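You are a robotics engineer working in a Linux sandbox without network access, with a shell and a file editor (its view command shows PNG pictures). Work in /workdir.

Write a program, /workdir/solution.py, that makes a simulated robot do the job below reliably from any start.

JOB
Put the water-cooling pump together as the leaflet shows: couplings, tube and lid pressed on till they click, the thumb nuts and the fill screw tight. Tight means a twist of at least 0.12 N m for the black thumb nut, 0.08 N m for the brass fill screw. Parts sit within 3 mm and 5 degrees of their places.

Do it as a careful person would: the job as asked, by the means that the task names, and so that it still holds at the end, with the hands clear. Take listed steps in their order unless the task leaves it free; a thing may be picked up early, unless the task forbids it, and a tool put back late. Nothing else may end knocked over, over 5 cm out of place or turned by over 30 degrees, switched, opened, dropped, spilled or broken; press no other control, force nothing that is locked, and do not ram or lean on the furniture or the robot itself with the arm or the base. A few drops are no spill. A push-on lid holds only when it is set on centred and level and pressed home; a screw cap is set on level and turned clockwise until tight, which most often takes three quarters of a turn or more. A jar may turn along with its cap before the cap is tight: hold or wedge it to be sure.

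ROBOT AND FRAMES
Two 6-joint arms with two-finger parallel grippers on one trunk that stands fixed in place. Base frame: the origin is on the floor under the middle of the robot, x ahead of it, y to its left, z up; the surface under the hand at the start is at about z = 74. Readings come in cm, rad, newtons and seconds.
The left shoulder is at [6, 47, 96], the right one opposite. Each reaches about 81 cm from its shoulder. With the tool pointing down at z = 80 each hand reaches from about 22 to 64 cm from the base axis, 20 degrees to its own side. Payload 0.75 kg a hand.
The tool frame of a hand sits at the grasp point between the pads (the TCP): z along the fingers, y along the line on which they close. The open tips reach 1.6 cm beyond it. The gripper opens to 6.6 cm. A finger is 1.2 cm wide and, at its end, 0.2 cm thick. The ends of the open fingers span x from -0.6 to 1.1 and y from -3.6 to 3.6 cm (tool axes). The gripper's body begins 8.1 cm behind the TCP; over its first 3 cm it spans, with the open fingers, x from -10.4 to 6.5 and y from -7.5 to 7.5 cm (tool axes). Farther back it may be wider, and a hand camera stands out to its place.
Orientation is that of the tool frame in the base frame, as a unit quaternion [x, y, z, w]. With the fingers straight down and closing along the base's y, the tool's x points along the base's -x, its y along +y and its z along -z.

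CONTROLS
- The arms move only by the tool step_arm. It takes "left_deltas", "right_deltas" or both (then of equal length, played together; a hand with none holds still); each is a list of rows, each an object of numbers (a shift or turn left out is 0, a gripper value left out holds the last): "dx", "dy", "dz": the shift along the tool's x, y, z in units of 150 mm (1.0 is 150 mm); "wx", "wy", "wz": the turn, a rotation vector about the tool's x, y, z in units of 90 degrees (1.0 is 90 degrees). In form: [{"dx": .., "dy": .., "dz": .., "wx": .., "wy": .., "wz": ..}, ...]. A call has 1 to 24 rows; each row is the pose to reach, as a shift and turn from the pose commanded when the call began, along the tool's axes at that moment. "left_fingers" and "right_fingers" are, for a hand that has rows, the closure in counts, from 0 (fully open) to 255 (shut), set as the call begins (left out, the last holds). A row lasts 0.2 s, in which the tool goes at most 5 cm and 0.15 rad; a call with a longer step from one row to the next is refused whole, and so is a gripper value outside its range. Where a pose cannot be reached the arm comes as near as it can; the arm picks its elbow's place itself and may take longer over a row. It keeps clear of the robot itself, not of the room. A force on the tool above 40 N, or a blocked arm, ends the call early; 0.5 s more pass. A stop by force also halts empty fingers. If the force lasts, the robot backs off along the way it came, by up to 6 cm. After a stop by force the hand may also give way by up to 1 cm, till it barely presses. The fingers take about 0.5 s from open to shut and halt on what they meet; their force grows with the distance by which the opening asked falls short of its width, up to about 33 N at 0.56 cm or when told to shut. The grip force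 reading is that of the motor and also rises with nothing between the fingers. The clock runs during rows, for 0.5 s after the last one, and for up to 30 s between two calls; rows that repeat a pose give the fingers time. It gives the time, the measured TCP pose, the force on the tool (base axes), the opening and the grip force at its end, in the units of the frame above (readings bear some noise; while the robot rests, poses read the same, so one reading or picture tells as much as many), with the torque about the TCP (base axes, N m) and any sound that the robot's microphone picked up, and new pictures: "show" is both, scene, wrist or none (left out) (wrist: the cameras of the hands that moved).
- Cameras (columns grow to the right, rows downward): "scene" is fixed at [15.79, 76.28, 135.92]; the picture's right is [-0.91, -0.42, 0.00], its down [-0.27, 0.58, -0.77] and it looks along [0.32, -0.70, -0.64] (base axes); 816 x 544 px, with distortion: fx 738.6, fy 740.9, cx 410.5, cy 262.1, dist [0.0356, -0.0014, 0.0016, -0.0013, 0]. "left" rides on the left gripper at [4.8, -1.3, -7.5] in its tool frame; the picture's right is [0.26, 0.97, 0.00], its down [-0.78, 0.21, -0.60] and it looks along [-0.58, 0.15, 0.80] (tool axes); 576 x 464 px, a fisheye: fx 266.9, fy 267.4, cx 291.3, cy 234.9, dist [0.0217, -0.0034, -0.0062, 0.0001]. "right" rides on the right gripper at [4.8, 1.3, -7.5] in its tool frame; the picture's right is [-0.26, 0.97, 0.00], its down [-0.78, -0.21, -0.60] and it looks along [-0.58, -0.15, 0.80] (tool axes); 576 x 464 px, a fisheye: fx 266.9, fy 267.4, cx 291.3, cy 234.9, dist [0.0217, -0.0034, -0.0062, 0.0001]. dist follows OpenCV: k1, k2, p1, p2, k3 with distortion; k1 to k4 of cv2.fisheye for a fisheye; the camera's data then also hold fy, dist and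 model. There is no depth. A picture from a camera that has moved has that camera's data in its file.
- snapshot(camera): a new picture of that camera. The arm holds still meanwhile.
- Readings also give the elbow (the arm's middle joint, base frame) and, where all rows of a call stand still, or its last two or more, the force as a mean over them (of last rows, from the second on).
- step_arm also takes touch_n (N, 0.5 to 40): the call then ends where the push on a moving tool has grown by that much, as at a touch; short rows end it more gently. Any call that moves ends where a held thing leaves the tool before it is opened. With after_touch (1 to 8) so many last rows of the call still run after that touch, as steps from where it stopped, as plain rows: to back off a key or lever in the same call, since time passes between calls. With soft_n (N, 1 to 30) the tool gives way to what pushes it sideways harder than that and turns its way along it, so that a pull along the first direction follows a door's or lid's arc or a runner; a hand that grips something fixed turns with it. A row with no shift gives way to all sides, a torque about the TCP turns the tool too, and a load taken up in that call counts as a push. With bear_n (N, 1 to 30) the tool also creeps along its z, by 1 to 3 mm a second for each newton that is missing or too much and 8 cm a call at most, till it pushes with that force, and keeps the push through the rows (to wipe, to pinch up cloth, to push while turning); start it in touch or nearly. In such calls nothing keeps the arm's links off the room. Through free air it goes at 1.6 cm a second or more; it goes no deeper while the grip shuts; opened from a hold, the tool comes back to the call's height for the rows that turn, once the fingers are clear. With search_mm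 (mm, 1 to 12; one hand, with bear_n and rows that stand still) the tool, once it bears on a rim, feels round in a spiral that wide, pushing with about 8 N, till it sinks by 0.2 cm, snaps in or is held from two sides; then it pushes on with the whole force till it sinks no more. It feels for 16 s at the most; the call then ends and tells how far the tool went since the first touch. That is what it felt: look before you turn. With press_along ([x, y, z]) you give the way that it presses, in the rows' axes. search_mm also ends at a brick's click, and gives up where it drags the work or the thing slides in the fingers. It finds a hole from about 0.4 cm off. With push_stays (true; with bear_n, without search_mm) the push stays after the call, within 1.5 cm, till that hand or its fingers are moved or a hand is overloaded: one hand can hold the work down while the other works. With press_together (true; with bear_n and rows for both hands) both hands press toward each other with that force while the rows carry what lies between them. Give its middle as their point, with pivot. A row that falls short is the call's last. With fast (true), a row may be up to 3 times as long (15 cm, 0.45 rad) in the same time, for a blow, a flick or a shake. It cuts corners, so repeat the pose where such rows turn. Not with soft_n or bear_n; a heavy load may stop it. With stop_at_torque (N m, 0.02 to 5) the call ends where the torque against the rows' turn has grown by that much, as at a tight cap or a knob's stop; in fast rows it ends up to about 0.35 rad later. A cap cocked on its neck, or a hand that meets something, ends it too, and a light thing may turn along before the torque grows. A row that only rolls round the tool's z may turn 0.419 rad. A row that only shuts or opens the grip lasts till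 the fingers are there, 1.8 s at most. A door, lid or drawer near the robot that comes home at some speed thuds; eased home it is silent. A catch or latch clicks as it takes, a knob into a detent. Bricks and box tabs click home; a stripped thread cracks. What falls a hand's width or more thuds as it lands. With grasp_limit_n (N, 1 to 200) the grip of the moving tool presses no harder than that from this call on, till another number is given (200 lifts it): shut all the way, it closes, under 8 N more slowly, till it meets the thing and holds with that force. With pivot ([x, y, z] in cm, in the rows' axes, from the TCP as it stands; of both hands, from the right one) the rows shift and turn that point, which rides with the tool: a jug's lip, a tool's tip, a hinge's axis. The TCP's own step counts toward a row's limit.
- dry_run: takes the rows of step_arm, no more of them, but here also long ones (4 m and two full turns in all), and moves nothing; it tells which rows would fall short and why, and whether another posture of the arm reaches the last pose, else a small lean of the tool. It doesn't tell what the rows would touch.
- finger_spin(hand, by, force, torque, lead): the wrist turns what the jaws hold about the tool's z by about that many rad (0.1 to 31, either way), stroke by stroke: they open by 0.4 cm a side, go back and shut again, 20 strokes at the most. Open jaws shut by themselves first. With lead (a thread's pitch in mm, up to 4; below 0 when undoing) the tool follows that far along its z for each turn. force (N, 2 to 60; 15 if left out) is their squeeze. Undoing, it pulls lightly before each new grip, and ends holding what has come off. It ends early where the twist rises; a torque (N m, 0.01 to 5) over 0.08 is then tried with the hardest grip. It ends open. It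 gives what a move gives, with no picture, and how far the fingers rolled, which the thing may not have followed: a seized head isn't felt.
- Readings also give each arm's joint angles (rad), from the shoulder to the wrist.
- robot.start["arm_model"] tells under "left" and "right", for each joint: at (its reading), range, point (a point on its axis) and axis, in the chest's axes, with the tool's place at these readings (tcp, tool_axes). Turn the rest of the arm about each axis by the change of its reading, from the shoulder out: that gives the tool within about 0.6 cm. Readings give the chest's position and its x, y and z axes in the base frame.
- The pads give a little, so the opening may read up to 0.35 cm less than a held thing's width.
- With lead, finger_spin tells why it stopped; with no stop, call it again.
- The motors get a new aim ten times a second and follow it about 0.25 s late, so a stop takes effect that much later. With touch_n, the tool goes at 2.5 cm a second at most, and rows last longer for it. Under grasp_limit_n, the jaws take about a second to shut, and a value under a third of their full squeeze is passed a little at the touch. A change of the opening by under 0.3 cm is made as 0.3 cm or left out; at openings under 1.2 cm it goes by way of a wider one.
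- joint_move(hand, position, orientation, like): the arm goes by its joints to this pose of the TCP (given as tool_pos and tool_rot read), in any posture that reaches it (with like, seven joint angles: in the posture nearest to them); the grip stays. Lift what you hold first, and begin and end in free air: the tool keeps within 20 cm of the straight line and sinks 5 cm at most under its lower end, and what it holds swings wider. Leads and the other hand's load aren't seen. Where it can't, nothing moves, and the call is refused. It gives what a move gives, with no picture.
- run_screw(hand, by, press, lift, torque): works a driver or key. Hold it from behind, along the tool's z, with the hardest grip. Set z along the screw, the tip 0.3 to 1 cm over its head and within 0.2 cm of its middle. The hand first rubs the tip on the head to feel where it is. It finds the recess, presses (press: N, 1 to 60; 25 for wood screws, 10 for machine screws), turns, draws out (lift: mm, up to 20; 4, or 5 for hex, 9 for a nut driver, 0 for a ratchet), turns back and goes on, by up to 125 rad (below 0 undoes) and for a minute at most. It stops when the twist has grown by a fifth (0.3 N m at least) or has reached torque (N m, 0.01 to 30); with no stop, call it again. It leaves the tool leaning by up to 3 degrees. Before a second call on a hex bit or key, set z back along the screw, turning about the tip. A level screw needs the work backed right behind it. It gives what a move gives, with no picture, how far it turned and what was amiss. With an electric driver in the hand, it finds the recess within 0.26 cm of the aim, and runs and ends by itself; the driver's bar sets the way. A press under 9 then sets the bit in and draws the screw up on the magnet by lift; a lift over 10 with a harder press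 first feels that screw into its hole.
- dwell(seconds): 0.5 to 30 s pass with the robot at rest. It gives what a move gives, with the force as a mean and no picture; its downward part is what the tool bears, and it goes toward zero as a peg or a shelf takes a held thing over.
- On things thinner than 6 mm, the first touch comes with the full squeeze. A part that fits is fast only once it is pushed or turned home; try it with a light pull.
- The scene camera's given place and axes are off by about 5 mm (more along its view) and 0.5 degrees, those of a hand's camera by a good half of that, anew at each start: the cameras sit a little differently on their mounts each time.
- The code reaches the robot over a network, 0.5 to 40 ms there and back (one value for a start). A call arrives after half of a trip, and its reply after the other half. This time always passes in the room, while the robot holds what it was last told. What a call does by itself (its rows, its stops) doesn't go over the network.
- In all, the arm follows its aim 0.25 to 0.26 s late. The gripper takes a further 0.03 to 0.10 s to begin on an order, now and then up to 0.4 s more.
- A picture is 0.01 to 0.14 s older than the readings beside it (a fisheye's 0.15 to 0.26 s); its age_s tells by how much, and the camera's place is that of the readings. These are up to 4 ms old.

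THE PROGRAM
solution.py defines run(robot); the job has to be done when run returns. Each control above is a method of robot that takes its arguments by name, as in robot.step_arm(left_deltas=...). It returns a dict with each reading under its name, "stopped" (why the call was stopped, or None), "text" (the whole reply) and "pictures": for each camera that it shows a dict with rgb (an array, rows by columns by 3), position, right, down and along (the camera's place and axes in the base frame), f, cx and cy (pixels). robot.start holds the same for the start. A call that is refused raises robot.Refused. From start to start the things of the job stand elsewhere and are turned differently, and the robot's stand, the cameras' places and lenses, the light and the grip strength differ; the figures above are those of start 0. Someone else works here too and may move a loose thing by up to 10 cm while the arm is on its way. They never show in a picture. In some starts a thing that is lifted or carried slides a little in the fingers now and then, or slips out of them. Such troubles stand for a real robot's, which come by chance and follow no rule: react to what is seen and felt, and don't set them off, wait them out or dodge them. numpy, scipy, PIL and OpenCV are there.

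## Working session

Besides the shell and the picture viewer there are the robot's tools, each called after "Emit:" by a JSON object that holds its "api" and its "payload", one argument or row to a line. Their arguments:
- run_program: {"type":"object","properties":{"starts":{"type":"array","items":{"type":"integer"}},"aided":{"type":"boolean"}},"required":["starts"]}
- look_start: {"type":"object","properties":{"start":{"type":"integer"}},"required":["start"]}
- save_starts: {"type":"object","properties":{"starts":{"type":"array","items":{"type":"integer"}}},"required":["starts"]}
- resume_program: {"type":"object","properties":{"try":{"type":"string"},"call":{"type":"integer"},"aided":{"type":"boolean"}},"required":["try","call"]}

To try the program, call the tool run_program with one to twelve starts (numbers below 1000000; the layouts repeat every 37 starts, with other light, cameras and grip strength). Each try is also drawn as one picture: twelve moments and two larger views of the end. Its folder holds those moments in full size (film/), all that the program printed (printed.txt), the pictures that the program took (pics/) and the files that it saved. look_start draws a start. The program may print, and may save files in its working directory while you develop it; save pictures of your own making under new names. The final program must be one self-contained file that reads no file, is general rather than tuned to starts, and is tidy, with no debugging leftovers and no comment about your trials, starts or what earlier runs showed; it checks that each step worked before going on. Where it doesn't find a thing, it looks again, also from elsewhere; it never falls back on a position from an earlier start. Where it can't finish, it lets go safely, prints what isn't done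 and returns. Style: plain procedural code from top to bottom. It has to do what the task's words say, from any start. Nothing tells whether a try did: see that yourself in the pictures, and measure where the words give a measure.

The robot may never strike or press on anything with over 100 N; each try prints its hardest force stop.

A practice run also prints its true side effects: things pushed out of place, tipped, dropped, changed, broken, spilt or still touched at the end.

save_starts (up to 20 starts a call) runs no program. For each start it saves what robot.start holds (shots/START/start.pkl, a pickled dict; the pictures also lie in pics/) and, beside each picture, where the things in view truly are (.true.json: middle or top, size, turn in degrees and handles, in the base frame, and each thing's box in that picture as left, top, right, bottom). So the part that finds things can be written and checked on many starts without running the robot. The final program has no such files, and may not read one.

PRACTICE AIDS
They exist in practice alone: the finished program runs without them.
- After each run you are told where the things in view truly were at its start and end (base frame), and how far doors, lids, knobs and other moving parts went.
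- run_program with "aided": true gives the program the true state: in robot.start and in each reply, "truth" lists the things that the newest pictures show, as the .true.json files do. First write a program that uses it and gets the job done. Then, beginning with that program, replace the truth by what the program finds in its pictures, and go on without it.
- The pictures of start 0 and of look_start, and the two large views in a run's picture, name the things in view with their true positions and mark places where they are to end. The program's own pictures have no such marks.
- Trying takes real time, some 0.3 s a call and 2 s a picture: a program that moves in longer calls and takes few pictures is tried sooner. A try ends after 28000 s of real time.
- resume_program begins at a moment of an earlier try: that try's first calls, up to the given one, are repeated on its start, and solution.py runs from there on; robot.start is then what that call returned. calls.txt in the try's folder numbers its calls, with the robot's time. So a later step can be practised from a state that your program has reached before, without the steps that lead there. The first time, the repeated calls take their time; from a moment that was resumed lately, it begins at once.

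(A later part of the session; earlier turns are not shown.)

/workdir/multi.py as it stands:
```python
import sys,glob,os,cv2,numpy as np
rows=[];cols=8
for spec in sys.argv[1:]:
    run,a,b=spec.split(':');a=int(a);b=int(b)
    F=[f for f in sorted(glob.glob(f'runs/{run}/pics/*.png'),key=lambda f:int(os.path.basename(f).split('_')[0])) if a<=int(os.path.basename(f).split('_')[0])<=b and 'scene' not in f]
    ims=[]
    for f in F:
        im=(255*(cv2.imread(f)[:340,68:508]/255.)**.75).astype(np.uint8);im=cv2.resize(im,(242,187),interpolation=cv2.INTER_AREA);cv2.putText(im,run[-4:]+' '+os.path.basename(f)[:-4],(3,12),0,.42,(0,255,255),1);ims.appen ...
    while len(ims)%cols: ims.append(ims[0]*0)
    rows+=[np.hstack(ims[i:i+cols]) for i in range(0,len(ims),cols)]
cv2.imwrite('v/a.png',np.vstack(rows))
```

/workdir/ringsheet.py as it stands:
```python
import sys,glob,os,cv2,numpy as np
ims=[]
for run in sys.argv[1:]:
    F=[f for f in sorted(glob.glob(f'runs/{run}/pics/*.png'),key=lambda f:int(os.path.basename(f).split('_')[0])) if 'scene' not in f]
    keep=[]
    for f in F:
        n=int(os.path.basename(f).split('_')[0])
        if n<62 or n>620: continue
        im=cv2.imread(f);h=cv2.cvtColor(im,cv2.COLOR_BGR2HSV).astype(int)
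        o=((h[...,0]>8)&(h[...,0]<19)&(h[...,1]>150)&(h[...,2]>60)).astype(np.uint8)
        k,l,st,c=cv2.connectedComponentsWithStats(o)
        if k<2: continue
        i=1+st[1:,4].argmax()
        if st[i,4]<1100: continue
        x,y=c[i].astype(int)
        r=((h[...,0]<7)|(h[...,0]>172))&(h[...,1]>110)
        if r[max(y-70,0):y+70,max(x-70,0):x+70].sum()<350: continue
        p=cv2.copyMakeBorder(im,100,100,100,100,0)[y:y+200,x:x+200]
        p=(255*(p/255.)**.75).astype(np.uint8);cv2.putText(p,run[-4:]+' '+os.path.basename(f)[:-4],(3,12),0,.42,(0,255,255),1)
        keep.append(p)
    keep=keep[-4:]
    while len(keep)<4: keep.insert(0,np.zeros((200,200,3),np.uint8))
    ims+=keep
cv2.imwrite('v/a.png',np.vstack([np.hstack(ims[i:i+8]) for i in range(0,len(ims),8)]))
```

Emit:
{"api": "run_program", "payload": {
  "starts": [1024,1025,1026,1027,1028,1029,1030,1031,1032,1033,1034,1035],
  "aided": false
}}

```text
start 1024: the program ran to its end; ended at 2475 s after 1494 calls; force stops 0; side effects: none; picture: runs/059_start1024/film.png
truly, at the start (base frame, cm): pump body middle [51.6, 4.5, 77.4], turned 30.0 degrees; orange impeller middle [44.8, 19.3, 75.1], turned -175.0 degrees; red seal ring middle [32.1, 28.6, 75.5], turned -70.0 degrees; white pump top middle [48.6, 30.3, 75.6], turned -141.0 degrees; blue strainer middle [47.8, -22.7, 76.8], turned -126.0 degrees; black thumb nut middle [58.9, -18.2, 74.7], turned -107.0 degrees; black thumb nut middle [30.9, -33.4, 74.7], turned 16.0 degrees; black thumb nut middle [35.4, -29.9, 74.7], turned 37.0 degrees; black thumb nut middle [34.0, -19.3, 74.7], turned -122.0 degrees; chrome hose coupling middle [34.4, -6.2, 74.9], turned 36.0 degrees; chrome hose coupling middle [65.7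, -7.4, 74.9], turned -57.0 degrees; clear reservoir tube middle [54.0, -10.8, 76.3], turned 41.0 degrees; black reservoir lid middle [48.6, -30.7, 75.0], turned 39.0 degrees; brass fill screw middle [32.9, 3.6, 75.0], turned 68.0 degrees; fitting holder middle [41.6, -18.0, 74.7], turned -90.0 degrees; seal holder middle [32.1, 28.6, 74.9], turned -70.0 degrees
truly, at the end (base frame, cm): pump body middle [35.5, 9.5, 77.4], turned 21.0 degrees; white pump top middle [35.4, 9.5, 79.6], turned 21.0 degrees; black thumb nut middle [29.1, 9.1, 80.9], turned 35.0 degrees; black thumb nut middle [41.9, 10.0, 80.9], turned -145.0 degrees; black thumb nut middle [30.5, 5.5, 80.9], turned -130.0 degrees; black thumb nut middle [40.5, 13.5, 80.9], turned -145.0 degrees; chrome hose coupling middle [37.7, 12.0, 81.1], turned -46.0 degrees; chrome hose coupling middle [38.8, 9.2, 81.1], turned 115.0 degrees; clear reservoir tube middle [33.8, 8.9, 84.7], turned 94.0 degrees; black reservoir lid middle [33.8, 8.9, 89.5], turned 67.0 degrees; brass fill screw middle [33.8, 8.9, 90.8], turned 155.0 degrees; key switch middle [39.7, -46.9, 75.5], turned -90.0 degrees; key switch middle [39.7, -50.5, 75.5], turned -90.0 degrees; seal holder middle [32.1, 28.6, 74.9], turned -70.0 degrees; key switch middle [39.7, -54.1, 75.5], turned -90.0 degrees; key switch middle [43.5, -46.9, 75.5], turned -90.0 degrees
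impeller: the fingers do not get down to the body
nut 3: the nut 3 is not where it was
The pump is assembled.

start 1025: the program ran to its end; ended at 2186 s after 1293 calls; force stops 0; side effects: none; picture: runs/059_start1025/film.png
truly, at the start (base frame, cm): pump body middle [46.4, -2.3, 77.4], turned -91.0 degrees; orange impeller middle [35.8, 15.9, 75.1], turned -88.0 degrees; red seal ring middle [34.1, 24.2, 75.5], turned -74.0 degrees; white pump top middle [50.8, 15.6, 75.6], turned -94.0 degrees; blue strainer middle [32.2, -30.9, 76.8], turned -81.0 degrees; black thumb nut middle [32.1, -19.6, 74.7], turned 14.0 degrees; black thumb nut middle [37.0, -6.2, 74.7], turned -56.0 degrees; black thumb nut middle [40.2, 8.8, 74.7], turned 145.0 degrees; black thumb nut middle [56.3, -25.4, 74.7], turned 58.0 degrees; chrome hose coupling middle [49.3, -20.2, 74.9], turned 78.0 degrees; chrome hose coupling middle [31.9, 10.2, 74.9], turned 138.0 degrees; clear reservoir tube middle [29.0, -6.0, 76.3], turned -178.0 degrees; black reservoir lid middle [56.1, -13.6, 75.0], turned 167.0 degrees; brass fill screw middle [38.5, -35.5, 75.0], turned -116.0 degrees; fitting holder middle [41.6, -23.0, 74.7], turned -90.0 degrees; seal holder middle [34.1, 24.2, 74.9], turned -74.0 degrees
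truly, at the end (base frame, cm): pump body middle [32.6, -3.8, 77.4], turned -97.0 degrees; white pump top middle [32.7, -3.8, 79.6], turned -96.0 degrees; blue strainer middle [32.9, -2.0, 83.0], turned 159.0 degrees; black thumb nut middle [33.8, -10.1, 80.9], turned -131.0 degrees; black thumb nut middle [30.1, -9.7, 80.9], turned 109.0 degrees; black thumb nut middle [31.4, 2.4, 80.9], turned -48.0 degrees; black thumb nut middle [35.2, 2.0, 80.9], turned -130.0 degrees; chrome hose coupling middle [30.8, -6.6, 81.1], turned -69.0 degrees; chrome hose coupling middle [33.8, -6.9, 81.2], turned 112.0 degrees; clear reservoir tube middle [32.9, -2.0, 84.7], turned 86.0 degrees; black reservoir lid middle [32.9, -2.0, 89.5], turned 4.0 degrees; brass fill screw middle [32.9, -2.0, 90.8], turned 151.0 degrees; key switch middle [39.7, -51.9, 75.5], turned -90.0 degrees; key switch middle [39.7, -55.5, 75.5], turned -90.0 degrees; key switch middle [43.5, -51.9, 75.5], turned -90.0 degrees; key switch middle [39.7, -59.1, 75.5], turned -90.0 degrees
nut 1: the nut 1 has slid in the fingers
The pump is assembled.

start 1026: the program ran to its end; ended at 1883 s after 1161 calls; force stops 0; side effects: none; picture: runs/059_start1026/film.png
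truly, at the start (base frame, cm): pump body middle [43.3, -3.3, 77.4], turned -96.0 degrees; orange impeller middle [31.1, 6.0, 75.1], turned -113.0 degrees; red seal ring middle [30.7, 19.1, 75.5], turned -91.0 degrees; white pump top middle [43.2, 18.8, 75.6], turned -125.0 degrees; blue strainer middle [32.6, -44.0, 76.8], turned 39.0 degrees; black thumb nut middle [55.5, -33.8, 74.7], turned 35.0 degrees; black thumb nut middle [48.7, -31.2, 74.7], turned -98.0 degrees; black thumb nut middle [31.6, -1.7, 74.7], turned 123.0 degrees; black thumb nut middle [51.3, -25.7, 74.7], turned 119.0 degrees; chrome hose coupling middle [45.7, -18.2, 74.9], turned -139.0 degrees; chrome hose coupling middle [25.0, 9.5, 74.9], turned -20.0 degrees; clear reservoir tube middle [27.0, -26.1, 76.3], turned -109.0 degrees; black reservoir lid middle [27.3, -12.6, 75.0], turned 153.0 degrees; brass fill screw middle [24.6, -35.2, 75.0], turned -45.0 degrees; seal holder middle [30.7, 19.1, 74.9], turned -91.0 degrees; fitting holder middle [36.6, -28.0, 74.7], turned -90.0 degrees
truly, at the end (base frame, cm): pump body middle [29.9, -7.0, 77.4], turned -38.0 degrees; white pump top middle [30.0, -7.0, 79.6], turned -38.0 degrees; blue strainer middle [28.5, -5.8, 83.0], turned -5.0 degrees; black thumb nut middle [24.0, -4.7, 80.9], turned -101.0 degrees; black thumb nut middle [35.9, -9.2, 80.9], turned 109.0 degrees; black thumb nut middle [33.6, -12.2, 80.9], turned -56.0 degrees; black thumb nut middle [26.3, -1.7, 80.9], turned -31.0 degrees; chrome hose coupling middle [33.2, -7.6, 81.1], turned -52.0 degrees; chrome hose coupling middle [31.4, -10.0, 81.2], turned 120.0 degrees; clear reservoir tube middle [28.5, -5.9, 84.7], turned -157.0 degrees; black reservoir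 lid middle [28.5, -5.9, 89.5], turned -43.0 degrees; brass fill screw middle [28.5, -5.9, 90.8], turned -171.0 degrees; key switch middle [34.7, -56.9, 75.5], turned -90.0 degrees; key switch middle [38.5, -56.9, 75.5], turned -90.0 degrees; fitting holder middle [36.6, -28.0, 74.7], turned -90.0 degrees; key switch middle [34.7, -60.5, 75.5], turned -90.0 degrees
The pump is assembled.

start 1027: the program ran to its end; ended at 2378 s after 1417 calls; force stops 0; side effects: none; picture: runs/059_start1027/film.png
truly, at the start (base frame, cm): pump body middle [54.8, 12.7, 77.4], turned -151.0 degrees; orange impeller middle [41.8, 33.1, 75.1], turned -71.0 degrees; red seal ring middle [43.1, 41.7, 75.5], turned -82.0 degrees; white pump top middle [32.0, 19.5, 75.6], turned 60.0 degrees; blue strainer middle [49.7, -13.9, 76.8], turned -170.0 degrees; black thumb nut middle [54.8, -20.8, 74.7], turned 41.0 degrees; black thumb nut middle [29.9, -11.2, 74.7], turned 78.0 degrees; black thumb nut middle [61.6, 1.4, 74.7], turned -87.0 degrees; black thumb nut middle [34.3, -17.2, 74.7], turned 133.0 degrees; chrome hose coupling middle [58.7, -11.5, 74.9], turned 63.0 degrees; chrome hose coupling middle [35.9, 0.9, 74.9], turned 52.0 degrees; clear reservoir tube middle [51.2, -3.0, 76.3], turned -85.0 degrees; black reservoir lid middle [35.6, -29.1, 75.0], turned -90.0 degrees; brass fill screw middle [48.4, -22.4, 75.0], turned -174.0 degrees; fitting holder middle [41.6, -13.0, 74.7], turned -90.0 degrees; key switch middle [39.7, -41.9, 75.5], turned -90.0 degrees
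truly, at the end (base frame, cm): pump body middle [45.4, 21.5, 77.4], turned -139.0 degrees; white pump top middle [45.4, 21.5, 79.6], turned -139.0 degrees; black thumb nut middle [51.2, 24.0, 80.9], turned -80.0 degrees; black thumb nut middle [39.5, 18.9, 80.9], turned -102.0 degrees; black thumb nut middle [48.7, 26.9, 80.9], turned -144.0 degrees; black thumb nut middle [42.0, 16.0, 80.9], turned -68.0 degrees; chrome hose coupling middle [42.2, 20.6, 81.1], turned -21.0 degrees; chrome hose coupling middle [44.1, 18.4, 81.2], turned 93.0 degrees; clear reservoir tube middle [46.8, 22.6, 84.7], turned -153.0 degrees; black reservoir lid middle [46.8, 22.6, 89.5], turned -19.0 degrees; brass fill screw middle [46.8, 22.6, 90.8], turned 102.0 degrees; key switch middle [39.7, -41.9, 75.5], turned -90.0 degrees; key switch middle [39.7, -45.5, 75.5], turned -90.0 degrees; key switch middle [39.7, -49.1, 75.5], turned -90.0 degrees; key switch middle [43.5, -41.9, 75.5], turned -90.0 degrees; switch holder middle [41.6, -45.5, 74.6], turned -90.0 degrees
top: stopped in row 5 (left hand): the held thing left the tool; the commanded pose is now the measured one
coupling 1: the coupling 1 lies a little elsewhere
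The pump is assembled.

start 1028: the program ran to its end; ended at 2141 s after 1248 calls; force stops 0; side effects: none; picture: runs/059_start1028/film.png
truly, at the start (base frame, cm): pump body middle [46.8, 21.1, 77.4], turned 101.0 degrees; orange impeller middle [50.6, 4.3, 75.1], turned -19.0 degrees; red seal ring middle [34.4, 30.4, 75.5], turned -75.0 degrees; white pump top middle [34.3, 13.8, 75.6], turned -96.0 degrees; blue strainer middle [31.7, -11.0, 76.8], turned -4.0 degrees; black thumb nut middle [24.5, 1.5, 74.7], turned 114.0 degrees; black thumb nut middle [40.2, -31.1, 74.7], turned -106.0 degrees; black thumb nut middle [30.6, -23.5, 74.7], turned -129.0 degrees; black thumb nut middle [34.4, -31.3, 74.7], turned 14.0 degrees; chrome hose coupling middle [51.0, -34.6, 74.9], turned 65.0 degrees; chrome hose coupling middle [25.3, -13.1, 74.9], turned -153.0 degrees; clear reservoir tube middle [34.6, -1.0, 76.3], turned 20.0 degrees; black reservoir lid middle [45.0, -22.1, 75.0], turned -26.0 degrees; brass fill screw middle [63.0, -23.9, 75.0], turned -80.0 degrees; fitting holder middle [36.6, -18.0, 74.7], turned -90.0 degrees; seal holder middle [34.4, 30.4, 74.9], turned -75.0 degrees
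truly, at the end (base frame, cm): pump body middle [42.5, 20.5, 77.4], turned 86.0 degrees; white pump top middle [42.5, 20.4, 79.6], turned 86.0 degrees; blue strainer middle [42.4, 18.6, 83.0], turned 148.0 degrees; black thumb nut middle [40.2, 14.5, 80.9], turned -87.0 degrees; black thumb nut middle [44.8, 26.4, 80.9], turned 48.0 degrees; black thumb nut middle [41.0, 26.7, 80.9], turned 73.0 degrees; black thumb nut middle [44.0, 14.3, 80.9], turned -151.0 degrees; chrome hose coupling middle [41.2, 23.6, 81.2], turned -85.0 degrees; chrome hose coupling middle [44.2, 23.3, 81.2], turned 59.0 degrees; clear reservoir tube middle [42.4, 18.6, 84.7], turned 11.0 degrees; black reservoir lid middle [42.4, 18.6, 89.5], turned -133.0 degrees; brass fill screw middle [42.4, 18.6, 90.8], turned -104.0 degrees; key switch middle [34.7, -46.9, 75.5], turned -90.0 degrees; key switch middle [34.7, -50.5, 75.5], turned -90.0 degrees; key switch middle [38.5, -46.9, 75.5], turned -90.0 degrees; key switch middle [34.7, -54.1, 75.5], turned -90.0 degrees
nut 3: the nut 3 is not where it was
The pump is assembled.

start 1029: the program ran to its end; ended at 1920 s after 1156 calls; force stops 0; side effects: none; picture: runs/059_start1029/film.png
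truly, at the start (base frame, cm): pump body middle [37.8, -6.6, 77.4], turned -91.0 degrees; orange impeller middle [60.1, 12.8, 75.1], turned -70.0 degrees; red seal ring middle [42.9, 26.1, 75.5], turned -111.0 degrees; white pump top middle [42.4, 11.7, 75.6], turned 80.0 degrees; blue strainer middle [52.5, 2.4, 76.8], turned -116.0 degrees; black thumb nut middle [49.6, -2.2, 74.7], turned -106.0 degrees; black thumb nut middle [48.1, -16.6, 74.7], turned 55.0 degrees; black thumb nut middle [26.8, -15.9, 74.7], turned 179.0 degrees; black thumb nut middle [23.9, -43.8, 74.7], turned 149.0 degrees; chrome hose coupling middle [29.3, -40.8, 74.9], turned -85.0 degrees; chrome hose coupling middle [51.3, -32.6, 74.9], turned 28.0 degrees; clear reservoir tube middle [47.6, -23.4, 76.3], turned -91.0 degrees; black reservoir lid middle [29.2, -24.3, 75.0], turned 84.0 degrees; brass fill screw middle [25.2, -34.6, 75.0], turned -28.0 degrees; fitting holder middle [36.6, -28.0, 74.7], turned -90.0 degrees; key switch middle [38.5, -56.9, 75.5], turned -90.0 degrees
truly, at the end (base frame, cm): pump body middle [27.9, -4.6, 77.4], turned -96.0 degrees; white pump top middle [27.9, -4.6, 79.6], turned -95.0 degrees; blue strainer middle [28.1, -2.8, 83.0], turned -158.0 degrees; black thumb nut middle [26.6, 1.6, 80.9], turned 31.0 degrees; black thumb nut middle [29.2, -10.9, 80.9], turned -105.0 degrees; black thumb nut middle [25.4, -10.5, 80.9], turned -31.0 degrees; black thumb nut middle [30.4, 1.3, 80.9], turned 1.0 degrees; chrome hose coupling middle [29.1, -7.7, 81.2], turned -67.0 degrees; chrome hose coupling middle [26.2, -7.4, 81.2], turned -31.0 degrees; clear reservoir tube middle [28.1, -2.8, 84.7], turned 49.0 degrees; black reservoir lid middle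 [28.1, -2.8, 89.5], turned -67.0 degrees; brass fill screw middle [28.1, -2.8, 90.8], turned -138.0 degrees; key switch middle [34.7, -56.9, 75.5], turned -90.0 degrees; key switch middle [38.5, -56.9, 75.5], turned -90.0 degrees; fitting holder middle [36.6, -28.0, 74.7], turned -90.0 degrees; key switch middle [34.7, -60.5, 75.5], turned -90.0 degrees
The pump is assembled.

start 1030: the program ran to its end; ended at 1912 s after 1154 calls; force stops 0; side effects: none; picture: runs/059_start1030/film.png
truly, at the start (base frame, cm): pump body middle [54.5, 0.1, 77.4], turned -27.0 degrees; orange impeller middle [41.5, 2.9, 75.1], turned 63.0 degrees; red seal ring middle [34.4, 29.7, 75.5], turned -81.0 degrees; white pump top middle [57.8, 24.7, 75.6], turned -64.0 degrees; blue strainer middle [49.7, -10.6, 76.8], turned 136.0 degrees; black thumb nut middle [42.0, 12.5, 74.7], turned 155.0 degrees; black thumb nut middle [48.4, -27.4, 74.7], turned -75.0 degrees; black thumb nut middle [49.0, -16.8, 74.7], turned 70.0 degrees; black thumb nut middle [39.4, -3.7, 74.7], turned -166.0 degrees; chrome hose coupling middle [33.3, 1.3, 74.9], turned 140.0 degrees; chrome hose coupling middle [29.8, -14.3, 74.9], turned -82.0 degrees; clear reservoir tube middle [50.8, -37.4, 76.3], turned -149.0 degrees; black reservoir lid middle [30.0, -26.5, 75.0], turned 136.0 degrees; brass fill screw middle [61.3, -26.5, 75.0], turned 16.0 degrees; fitting holder middle [41.6, -23.0, 74.7], turned -90.0 degrees; seal holder middle [34.4, 29.7, 74.9], turned -81.0 degrees
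truly, at the end (base frame, cm): pump body middle [30.7, 0.8, 77.4], turned -84.0 degrees; white pump top middle [30.7, 0.8, 79.6], turned -84.0 degrees; blue strainer middle [30.5, 2.6, 83.0], turned 13.0 degrees; black thumb nut middle [31.9, 7.1, 80.9], turned -48.0 degrees; black thumb nut middle [29.5, -5.5, 80.9], turned 104.0 degrees; black thumb nut middle [33.2, -5.0, 80.9], turned -127.0 degrees; black thumb nut middle [28.1, 6.7, 80.9], turned -24.0 degrees; chrome hose coupling middle [29.5, -2.3, 81.1], turned -159.0 degrees; chrome hose coupling middle [32.5, -2.0, 81.2], turned -53.0 degrees; clear reservoir tube middle [30.5, 2.6, 84.7], turned 51.0 degrees; black reservoir lid middle [30.5, 2.6, 89.5], turned -32.0 degrees; brass fill screw middle [30.5, 2.6, 90.8], turned -91.0 degrees; key switch middle [39.7, -51.9, 75.5], turned -90.0 degrees; seal holder middle [34.4, 29.7, 74.9], turned -81.0 degrees; key switch middle [43.5, -51.9, 75.5], turned -90.0 degrees; key switch middle [39.7, -59.1, 75.5], turned -90.0 degrees
The pump is assembled.

start 1031: the program ran to its end; ended at 2116 s after 1264 calls; force stops 2, the hardest at 40 N; side effects: none; picture: runs/059_start1031/film.png
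truly, at the start (base frame, cm): pump body middle [46.4, 4.6, 77.4], turned -89.0 degrees; orange impeller middle [31.9, 12.7, 75.1], turned -132.0 degrees; red seal ring middle [35.0, 28.2, 75.5], turned -75.0 degrees; white pump top middle [55.5, 27.7, 75.6], turned 6.0 degrees; blue strainer middle [31.2, -21.3, 76.8], turned 105.0 degrees; black thumb nut middle [58.6, -8.4, 74.7], turned -153.0 degrees; black thumb nut middle [62.5, -15.0, 74.7], turned 168.0 degrees; black thumb nut middle [48.2, -8.0, 74.7], turned -13.0 degrees; black thumb nut middle [53.1, -24.9, 74.7], turned -134.0 degrees; chrome hose coupling middle [57.9, -3.7, 74.9], turned -38.0 degrees; chrome hose coupling middle [32.2, 2.0, 74.9], turned 8.0 degrees; clear reservoir tube middle [41.0, 19.2, 76.3], turned 92.0 degrees; black reservoir lid middle [50.6, 18.9, 75.0], turned -48.0 degrees; brass fill screw middle [37.5, 10.3, 75.0], turned -145.0 degrees; fitting holder middle [41.6, -18.0, 74.7], turned -90.0 degrees; seal holder middle [35.0, 28.2, 74.9], turned -75.0 degrees
truly, at the end (base frame, cm): pump body middle [32.8, 2.0, 77.4], turned -90.0 degrees; white pump top middle [32.8, 2.0, 79.6], turned -90.0 degrees; blue strainer middle [32.8, 3.8, 83.0], turned -22.0 degrees; black thumb nut middle [30.9, 8.1, 80.9], turned 21.0 degrees; black thumb nut middle [34.7, 8.1, 80.9], turned 1.0 degrees; black thumb nut middle [34.7, -4.1, 80.9], turned 120.0 degrees; black thumb nut middle [30.9, -4.1, 80.9], turned 52.0 degrees; chrome hose coupling middle [31.4, -1.0, 81.2], turned -63.0 degrees; chrome hose coupling middle [34.3, -1.0, 81.2], turned -7.0 degrees; clear reservoir tube middle [32.8, 3.8, 84.7], turned -28.0 degrees; black reservoir lid middle [32.8, 3.8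, 89.5], turned -82.0 degrees; brass fill screw middle [32.8, 3.8, 90.8], turned 54.0 degrees; key switch middle [39.7, -46.9, 75.5], turned -90.0 degrees; key switch middle [39.7, -50.5, 75.5], turned -90.0 degrees; key switch middle [39.7, -54.1, 75.5], turned -90.0 degrees; key switch middle [43.5, -46.9, 75.5], turned -90.0 degrees
impeller: stopped in row 5 (left hand): the force on the tool passed its limit at 40 N (the readings are from after the stop); the commanded pose is now the measured one
top: stopped in row 10 (left hand): the force on the tool passed its limit at 40 N (the readings are from after the stop); the commanded pose is now the measured one
top: the top is not where it was
The pump is assembled.

start 1032: the program ran to its end; ended at 2147 s after 1320 calls; force stops 0; side effects: none; picture: runs/059_start1032/film.png
truly, at the start (base frame, cm): pump body middle [50.3, 1.1, 77.4], turned -88.0 degrees; orange impeller middle [49.7, 16.0, 75.1], turned 61.0 degrees; red seal ring middle [47.1, 29.4, 75.5], turned -104.0 degrees; white pump top middle [63.4, 25.5, 75.6], turned -37.0 degrees; blue strainer middle [61.9, -18.3, 76.8], turned 133.0 degrees; black thumb nut middle [36.0, 14.8, 74.7], turned 121.0 degrees; black thumb nut middle [58.3, 12.6, 74.7], turned 31.0 degrees; black thumb nut middle [63.6, -32.2, 74.7], turned -49.0 degrees; black thumb nut middle [34.3, 9.3, 74.7], turned 51.0 degrees; chrome hose coupling middle [43.3, 16.9, 74.9], turned -126.0 degrees; chrome hose coupling middle [41.5, -19.1, 74.9], turned 175.0 degrees; clear reservoir tube middle [37.9, -4.6, 76.3], turned -173.0 degrees; black reservoir lid middle [31.9, -28.0, 75.0], turned -129.0 degrees; brass fill screw middle [58.6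, -34.7, 75.0], turned -28.0 degrees; seal holder middle [47.1, 29.4, 74.9], turned -104.0 degrees; fitting holder middle [45.0, -19.2, 74.7], turned -87.0 degrees
truly, at the end (base frame, cm): pump body middle [41.1, 13.0, 77.4], turned -99.0 degrees; white pump top middle [41.1, 13.0, 79.6], turned -99.0 degrees; blue strainer middle [41.3, 14.8, 83.0], turned 114.0 degrees; black thumb nut middle [42.0, 6.7, 80.9], turned -107.0 degrees; black thumb nut middle [38.2, 7.3, 80.9], turned 155.0 degrees; black thumb nut middle [43.9, 18.7, 80.9], turned -41.0 degrees; black thumb nut middle [40.2, 19.3, 80.9], turned -161.0 degrees; chrome hose coupling middle [42.1, 9.8, 81.2], turned -132.0 degrees; chrome hose coupling middle [39.1, 10.3, 81.1], turned -136.0 degrees; clear reservoir tube middle [41.4, 14.8, 84.7], turned 173.0 degrees; black reservoir lid middle [41.4, 14.8, 89.5], turned -96.0 degrees; brass fill screw middle [41.4, 14.8, 90.8], turned -102.0 degrees; key switch middle [44.7, -46.9, 75.5], turned -90.0 degrees; key switch middle [44.7, -50.5, 75.5], turned -90.0 degrees; key switch middle [44.7, -54.1, 75.5], turned -90.0 degrees; key switch middle [48.5, -46.9, 75.5], turned -90.0 degrees
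impeller: the fingers do not get down to the body
nut 3: the nut 3 is not where it was
The pump is assembled.

start 1033: the program ran to its end; ended at 2079 s after 1205 calls; force stops 0; side effects: none; picture: runs/059_start1033/film.png
truly, at the start (base frame, cm): pump body middle [45.3, 8.0, 77.4], turned -179.0 degrees; orange impeller middle [29.8, 22.0, 75.1], turned 19.0 degrees; red seal ring middle [38.9, 23.7, 75.5], turned -66.0 degrees; white pump top middle [56.1, 21.0, 75.6], turned -20.0 degrees; blue strainer middle [60.8, 7.6, 76.8], turned 173.0 degrees; black thumb nut middle [61.1, -6.0, 74.7], turned 30.0 degrees; black thumb nut middle [33.0, -1.7, 74.7], turned -7.0 degrees; black thumb nut middle [36.0, -8.0, 74.7], turned -153.0 degrees; black thumb nut middle [32.9, 4.2, 74.7], turned -121.0 degrees; chrome hose coupling middle [28.8, -32.6, 74.9], turned -67.0 degrees; chrome hose coupling middle [34.7, -29.5, 74.9], turned 15.0 degrees; clear reservoir tube middle [31.6, -21.6, 76.3], turned -66.0 degrees; black reservoir lid middle [43.1, -32.6, 75.0], turned 0.0 degrees; brass fill screw middle [52.5, -7.8, 75.0], turned 66.0 degrees; fitting holder middle [41.6, -18.0, 74.7], turned -90.0 degrees; key switch middle [39.7, -46.9, 75.5], turned -90.0 degrees
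truly, at the end (base frame, cm): pump body middle [39.7, 17.0, 77.4], turned -170.0 degrees; white pump top middle [39.7, 17.0, 79.6], turned -170.0 degrees; blue strainer middle [41.4, 17.4, 83.0], turned 85.0 degrees; black thumb nut middle [33.4, 17.8, 80.9], turned -81.0 degrees; black thumb nut middle [45.4, 19.9, 80.9], turned -173.0 degrees; black thumb nut middle [34.1, 14.0, 80.9], turned 8.0 degrees; black thumb nut middle [46.1, 16.2, 80.9], turned 53.0 degrees; chrome hose coupling middle [37.0, 15.0, 81.2], turned -4.0 degrees; chrome hose coupling middle [36.4, 18.0, 81.2], turned -25.0 degrees; clear reservoir tube middle [41.5, 17.3, 84.7], turned -20.0 degrees; black reservoir lid middle [41.5, 17.3, 89.5], turned -109.0 degrees; brass fill screw middle [41.5, 17.3, 90.8], turned -29.0 degrees; key switch middle [39.7, -46.9, 75.5], turned -90.0 degrees; key switch middle [39.7, -50.5, 75.5], turned -90.0 degrees; key switch middle [39.7, -54.1, 75.5], turned -90.0 degrees; key switch middle [43.5, -46.9, 75.5], turned -90.0 degrees
The pump is assembled.

start 1034: the program ran to its end; ended at 2084 s after 1261 calls; force stops 0; side effects: none; picture: runs/059_start1034/film.png
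truly, at the start (base frame, cm): pump body middle [45.1, 10.5, 77.4], turned -158.0 degrees; orange impeller middle [25.5, 27.1, 75.1], turned 162.0 degrees; red seal ring middle [27.8, 38.8, 75.5], turned -90.0 degrees; white pump top middle [52.5, 28.3, 75.6], turned -146.0 degrees; blue strainer middle [32.2, 11.3, 76.8], turned -150.0 degrees; black thumb nut middle [24.4, -6.2, 74.7], turned -28.0 degrees; black thumb nut middle [42.4, 25.3, 74.7], turned -69.0 degrees; black thumb nut middle [53.4, -19.4, 74.7], turned 92.0 degrees; black thumb nut middle [59.4, -11.1, 74.7], turned -48.0 degrees; chrome hose coupling middle [23.4, 6.9, 74.9], turned 150.0 degrees; chrome hose coupling middle [52.2, -3.8, 74.9], turned -31.0 degrees; clear reservoir tube middle [58.3, -1.2, 76.3], turned -179.0 degrees; black reservoir lid middle [27.0, -14.6, 75.0], turned 38.0 degrees; brass fill screw middle [29.6, 15.8, 75.0], turned 173.0 degrees; fitting holder middle [36.6, -8.0, 74.7], turned -90.0 degrees; seal holder middle [27.8, 38.8, 74.9], turned -90.0 degrees
truly, at the end (base frame, cm): pump body middle [41.3, 19.3, 77.4], turned -164.0 degrees; white pump top middle [41.3, 19.4, 79.6], turned -164.0 degrees; blue strainer middle [43.0, 19.9, 83.0], turned 105.0 degrees; black thumb nut middle [35.0, 19.5, 80.9], turned 135.0 degrees; black thumb nut middle [36.0, 15.8, 80.9], turned 77.0 degrees; black thumb nut middle [46.7, 22.8, 80.9], turned -23.0 degrees; black thumb nut middle [47.7, 19.2, 80.9], turned 162.0 degrees; chrome hose coupling middle [38.0, 20.0, 81.1], turned 31.0 degrees; chrome hose coupling middle [38.8, 17.1, 81.2], turned 93.0 degrees; clear reservoir tube middle [43.0, 19.8, 84.7], turned -14.0 degrees; black reservoir lid middle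 [43.0, 19.9, 89.5], turned -134.0 degrees; brass fill screw middle [43.0, 19.9, 90.8], turned 120.0 degrees; key switch middle [34.7, -44.1, 75.5], turned -90.0 degrees; key switch middle [34.7, -40.5, 75.5], turned -90.0 degrees; seal holder middle [27.8, 38.8, 74.9], turned -90.0 degrees; key switch middle [34.7, -36.9, 75.5], turned -90.0 degrees
impeller: the impeller is not where it was
The pump is assembled.

start 1035: the program ran to its end; ended at 2048 s after 1238 calls; force stops 0; side effects: none; picture: runs/059_start1035/film.png
truly, at the start (base frame, cm): pump body middle [53.8, 26.5, 77.4], turned 104.0 degrees; orange impeller middle [32.5, 34.1, 75.1], turned 141.0 degrees; red seal ring middle [38.9, 44.6, 75.5], turned -97.0 degrees; white pump top middle [53.0, 44.5, 75.6], turned 60.0 degrees; blue strainer middle [45.7, 6.0, 76.8], turned -65.0 degrees; black thumb nut middle [49.2, -10.5, 74.7], turned -67.0 degrees; black thumb nut middle [28.7, 13.7, 74.7], turned 43.0 degrees; black thumb nut middle [41.8, 24.6, 74.7], turned -29.0 degrees; black thumb nut middle [42.7, 19.4, 74.7], turned 131.0 degrees; chrome hose coupling middle [31.1, 22.3, 74.9], turned -6.0 degrees; chrome hose coupling middle [31.2, 18.0, 74.9], turned -178.0 degrees; clear reservoir tube middle [31.2, 5.1, 76.3], turned 102.0 degrees; black reservoir lid middle [32.3, -8.2, 75.0], turned 166.0 degrees; brass fill screw middle [43.6, 13.9, 75.0], turned -43.0 degrees; seal holder middle [38.9, 44.6, 74.9], turned -97.0 degrees; fitting holder middle [41.6, -8.0, 74.7], turned -90.0 degrees
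truly, at the end (base frame, cm): pump body middle [47.0, 25.0, 77.4], turned 89.0 degrees; white pump top middle [46.9, 25.0, 79.6], turned 89.0 degrees; blue strainer middle [46.9, 23.2, 83.0], turned 60.0 degrees; black thumb nut middle [44.9, 19.0, 80.9], turned 120.0 degrees; black thumb nut middle [49.0, 31.1, 80.9], turned -59.0 degrees; black thumb nut middle [48.7, 18.9, 80.9], turned 109.0 degrees; black thumb nut middle [45.2, 31.2, 80.9], turned -75.0 degrees; chrome hose coupling middle [45.5, 28.0, 81.2], turned 47.0 degrees; chrome hose coupling middle [48.5, 28.0, 81.2], turned -116.0 degrees; clear reservoir tube middle [46.9, 23.2, 84.7], turned -78.0 degrees; black reservoir lid middle [46.9, 23.2, 89.5], turned -6.0 degrees; brass fill screw middle [46.9, 23.2, 90.8], turned -143.0 degrees; key switch middle [39.7, -44.1, 75.5], turned -90.0 degrees; key switch middle [39.7, -40.5, 75.5], turned -90.0 degrees; seal holder middle [38.9, 44.6, 74.9], turned -97.0 degrees; key switch middle [39.7, -36.9, 75.5], turned -90.0 degrees
The pump is assembled.
```

```bash
cd /workdir; python ringsheet.py $(ls runs | grep ^059) && cp v/a.png v/b.png; python multi.py 059_start1031:62:400
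```

```text
(no output)
```

View /workdir/v/b.png

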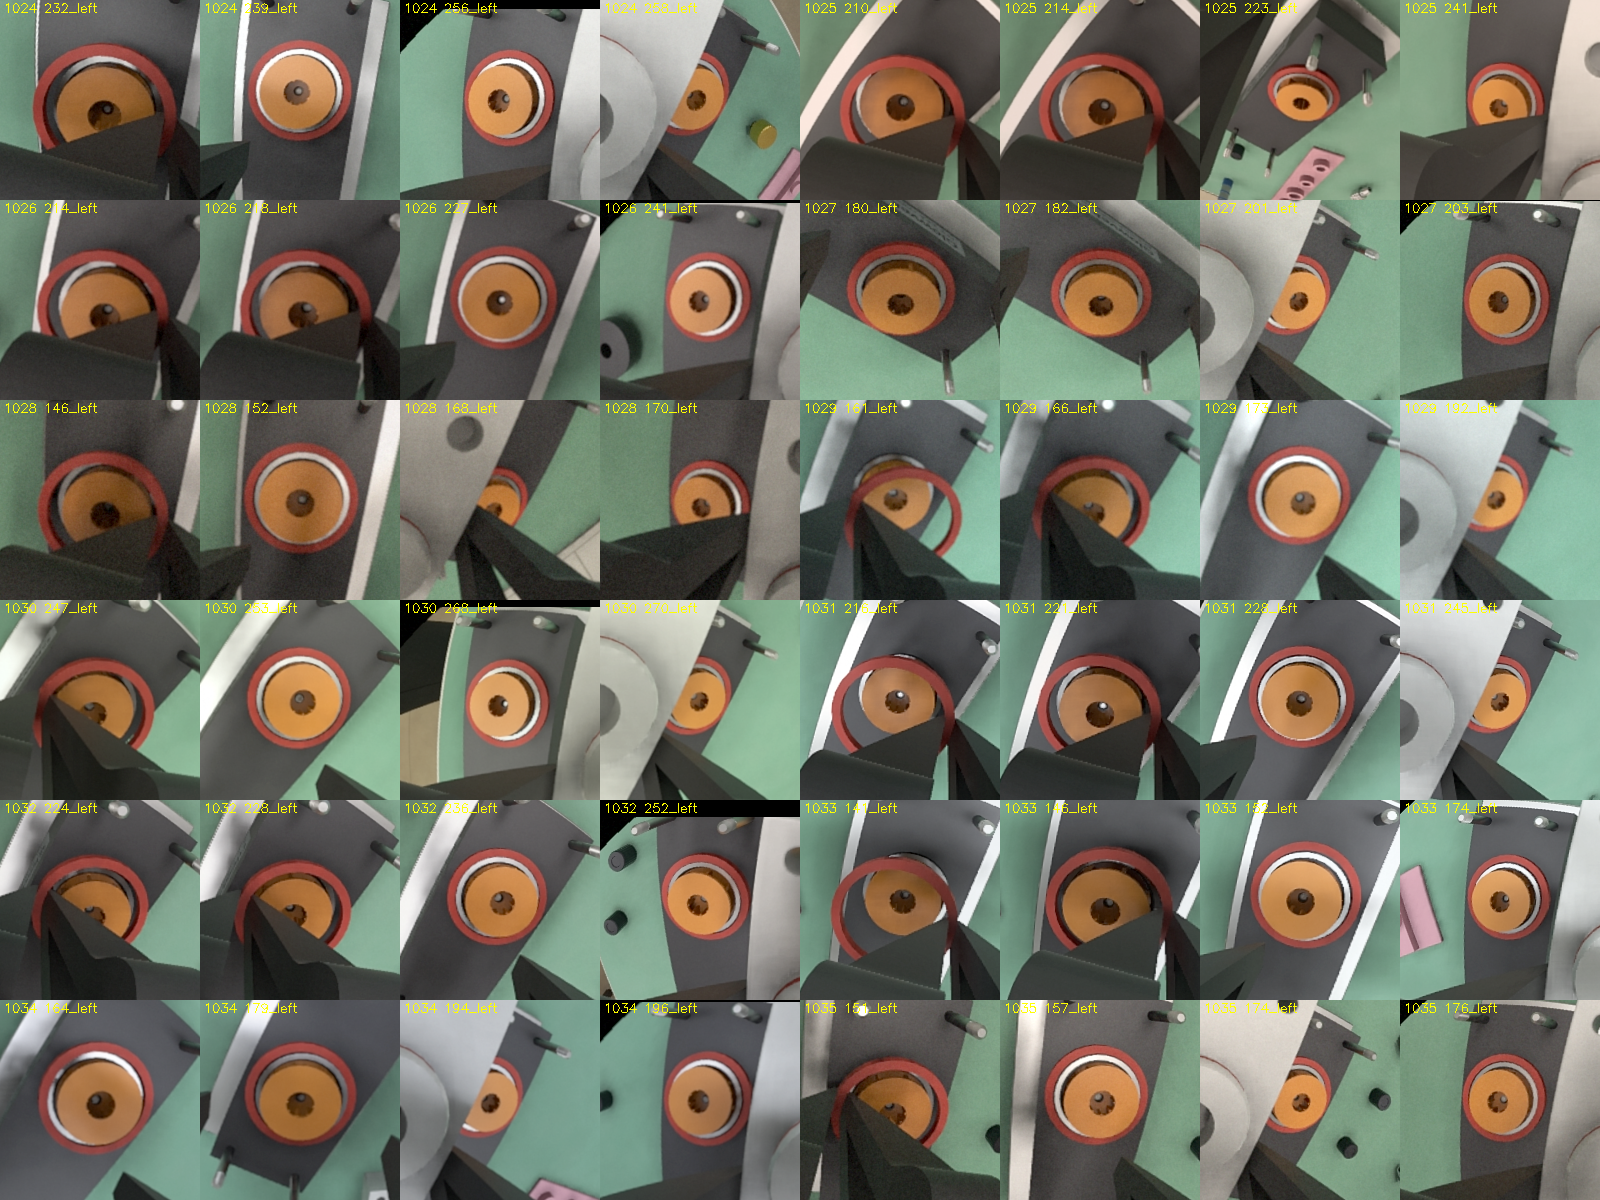

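View /workdir/v/a.png

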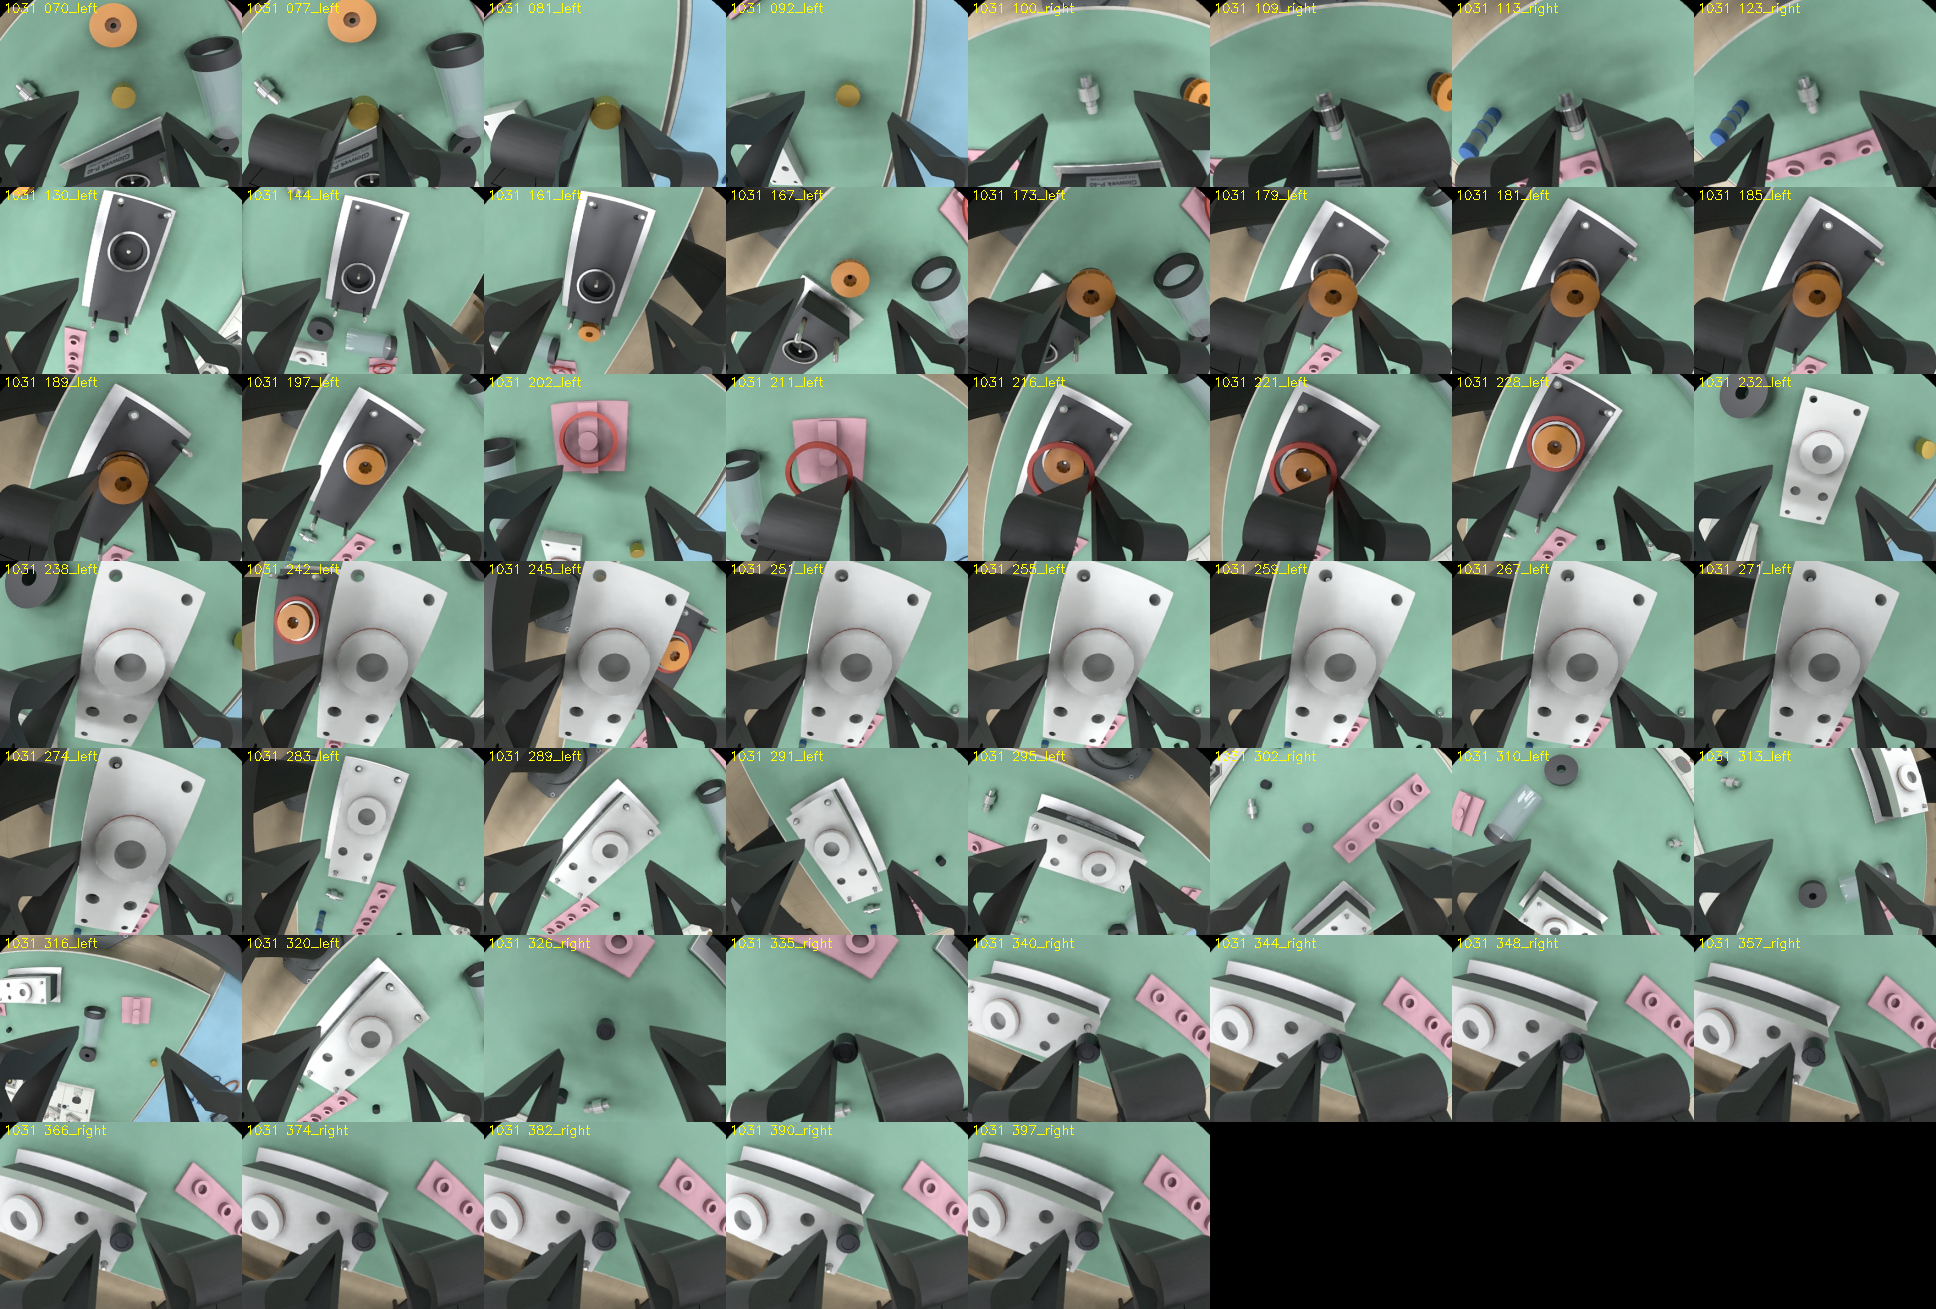

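View /workdir/runs/059_start1031/film.png

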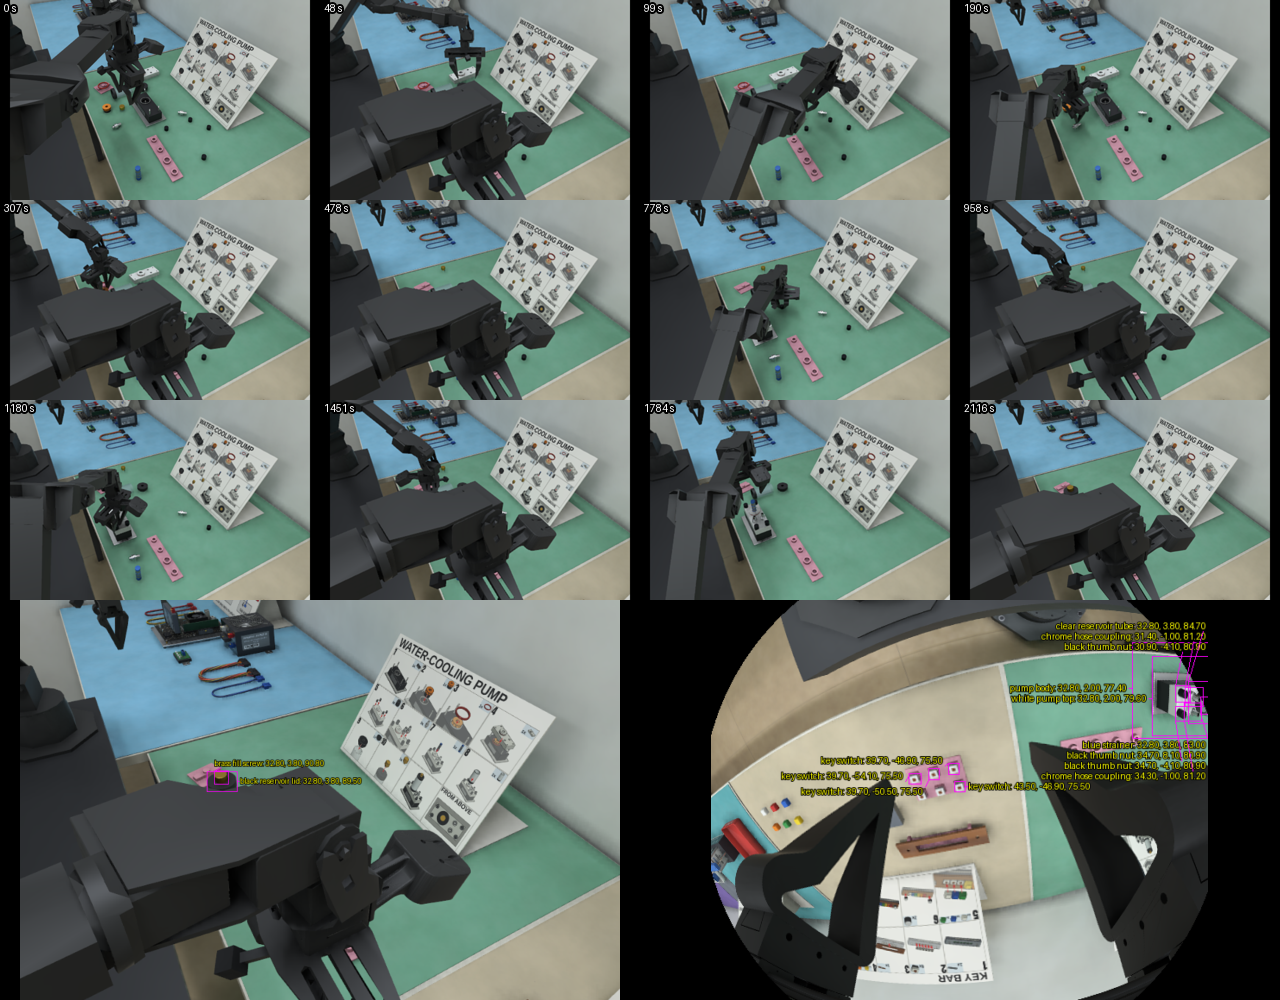

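```bash
cd /workdir && python multi.py 059_start1024:1235:1345 059_start1027:135:182 059_start1027:1170:1275 && cp v/a.png v/b.png && python multi.py 059_start1024:62:190 059_start1032:62:185; cmp solution.py final_v12.py && cmp solution.py runs/059_start1035/solution.py && echo unchanged
```

```text
unchanged
```

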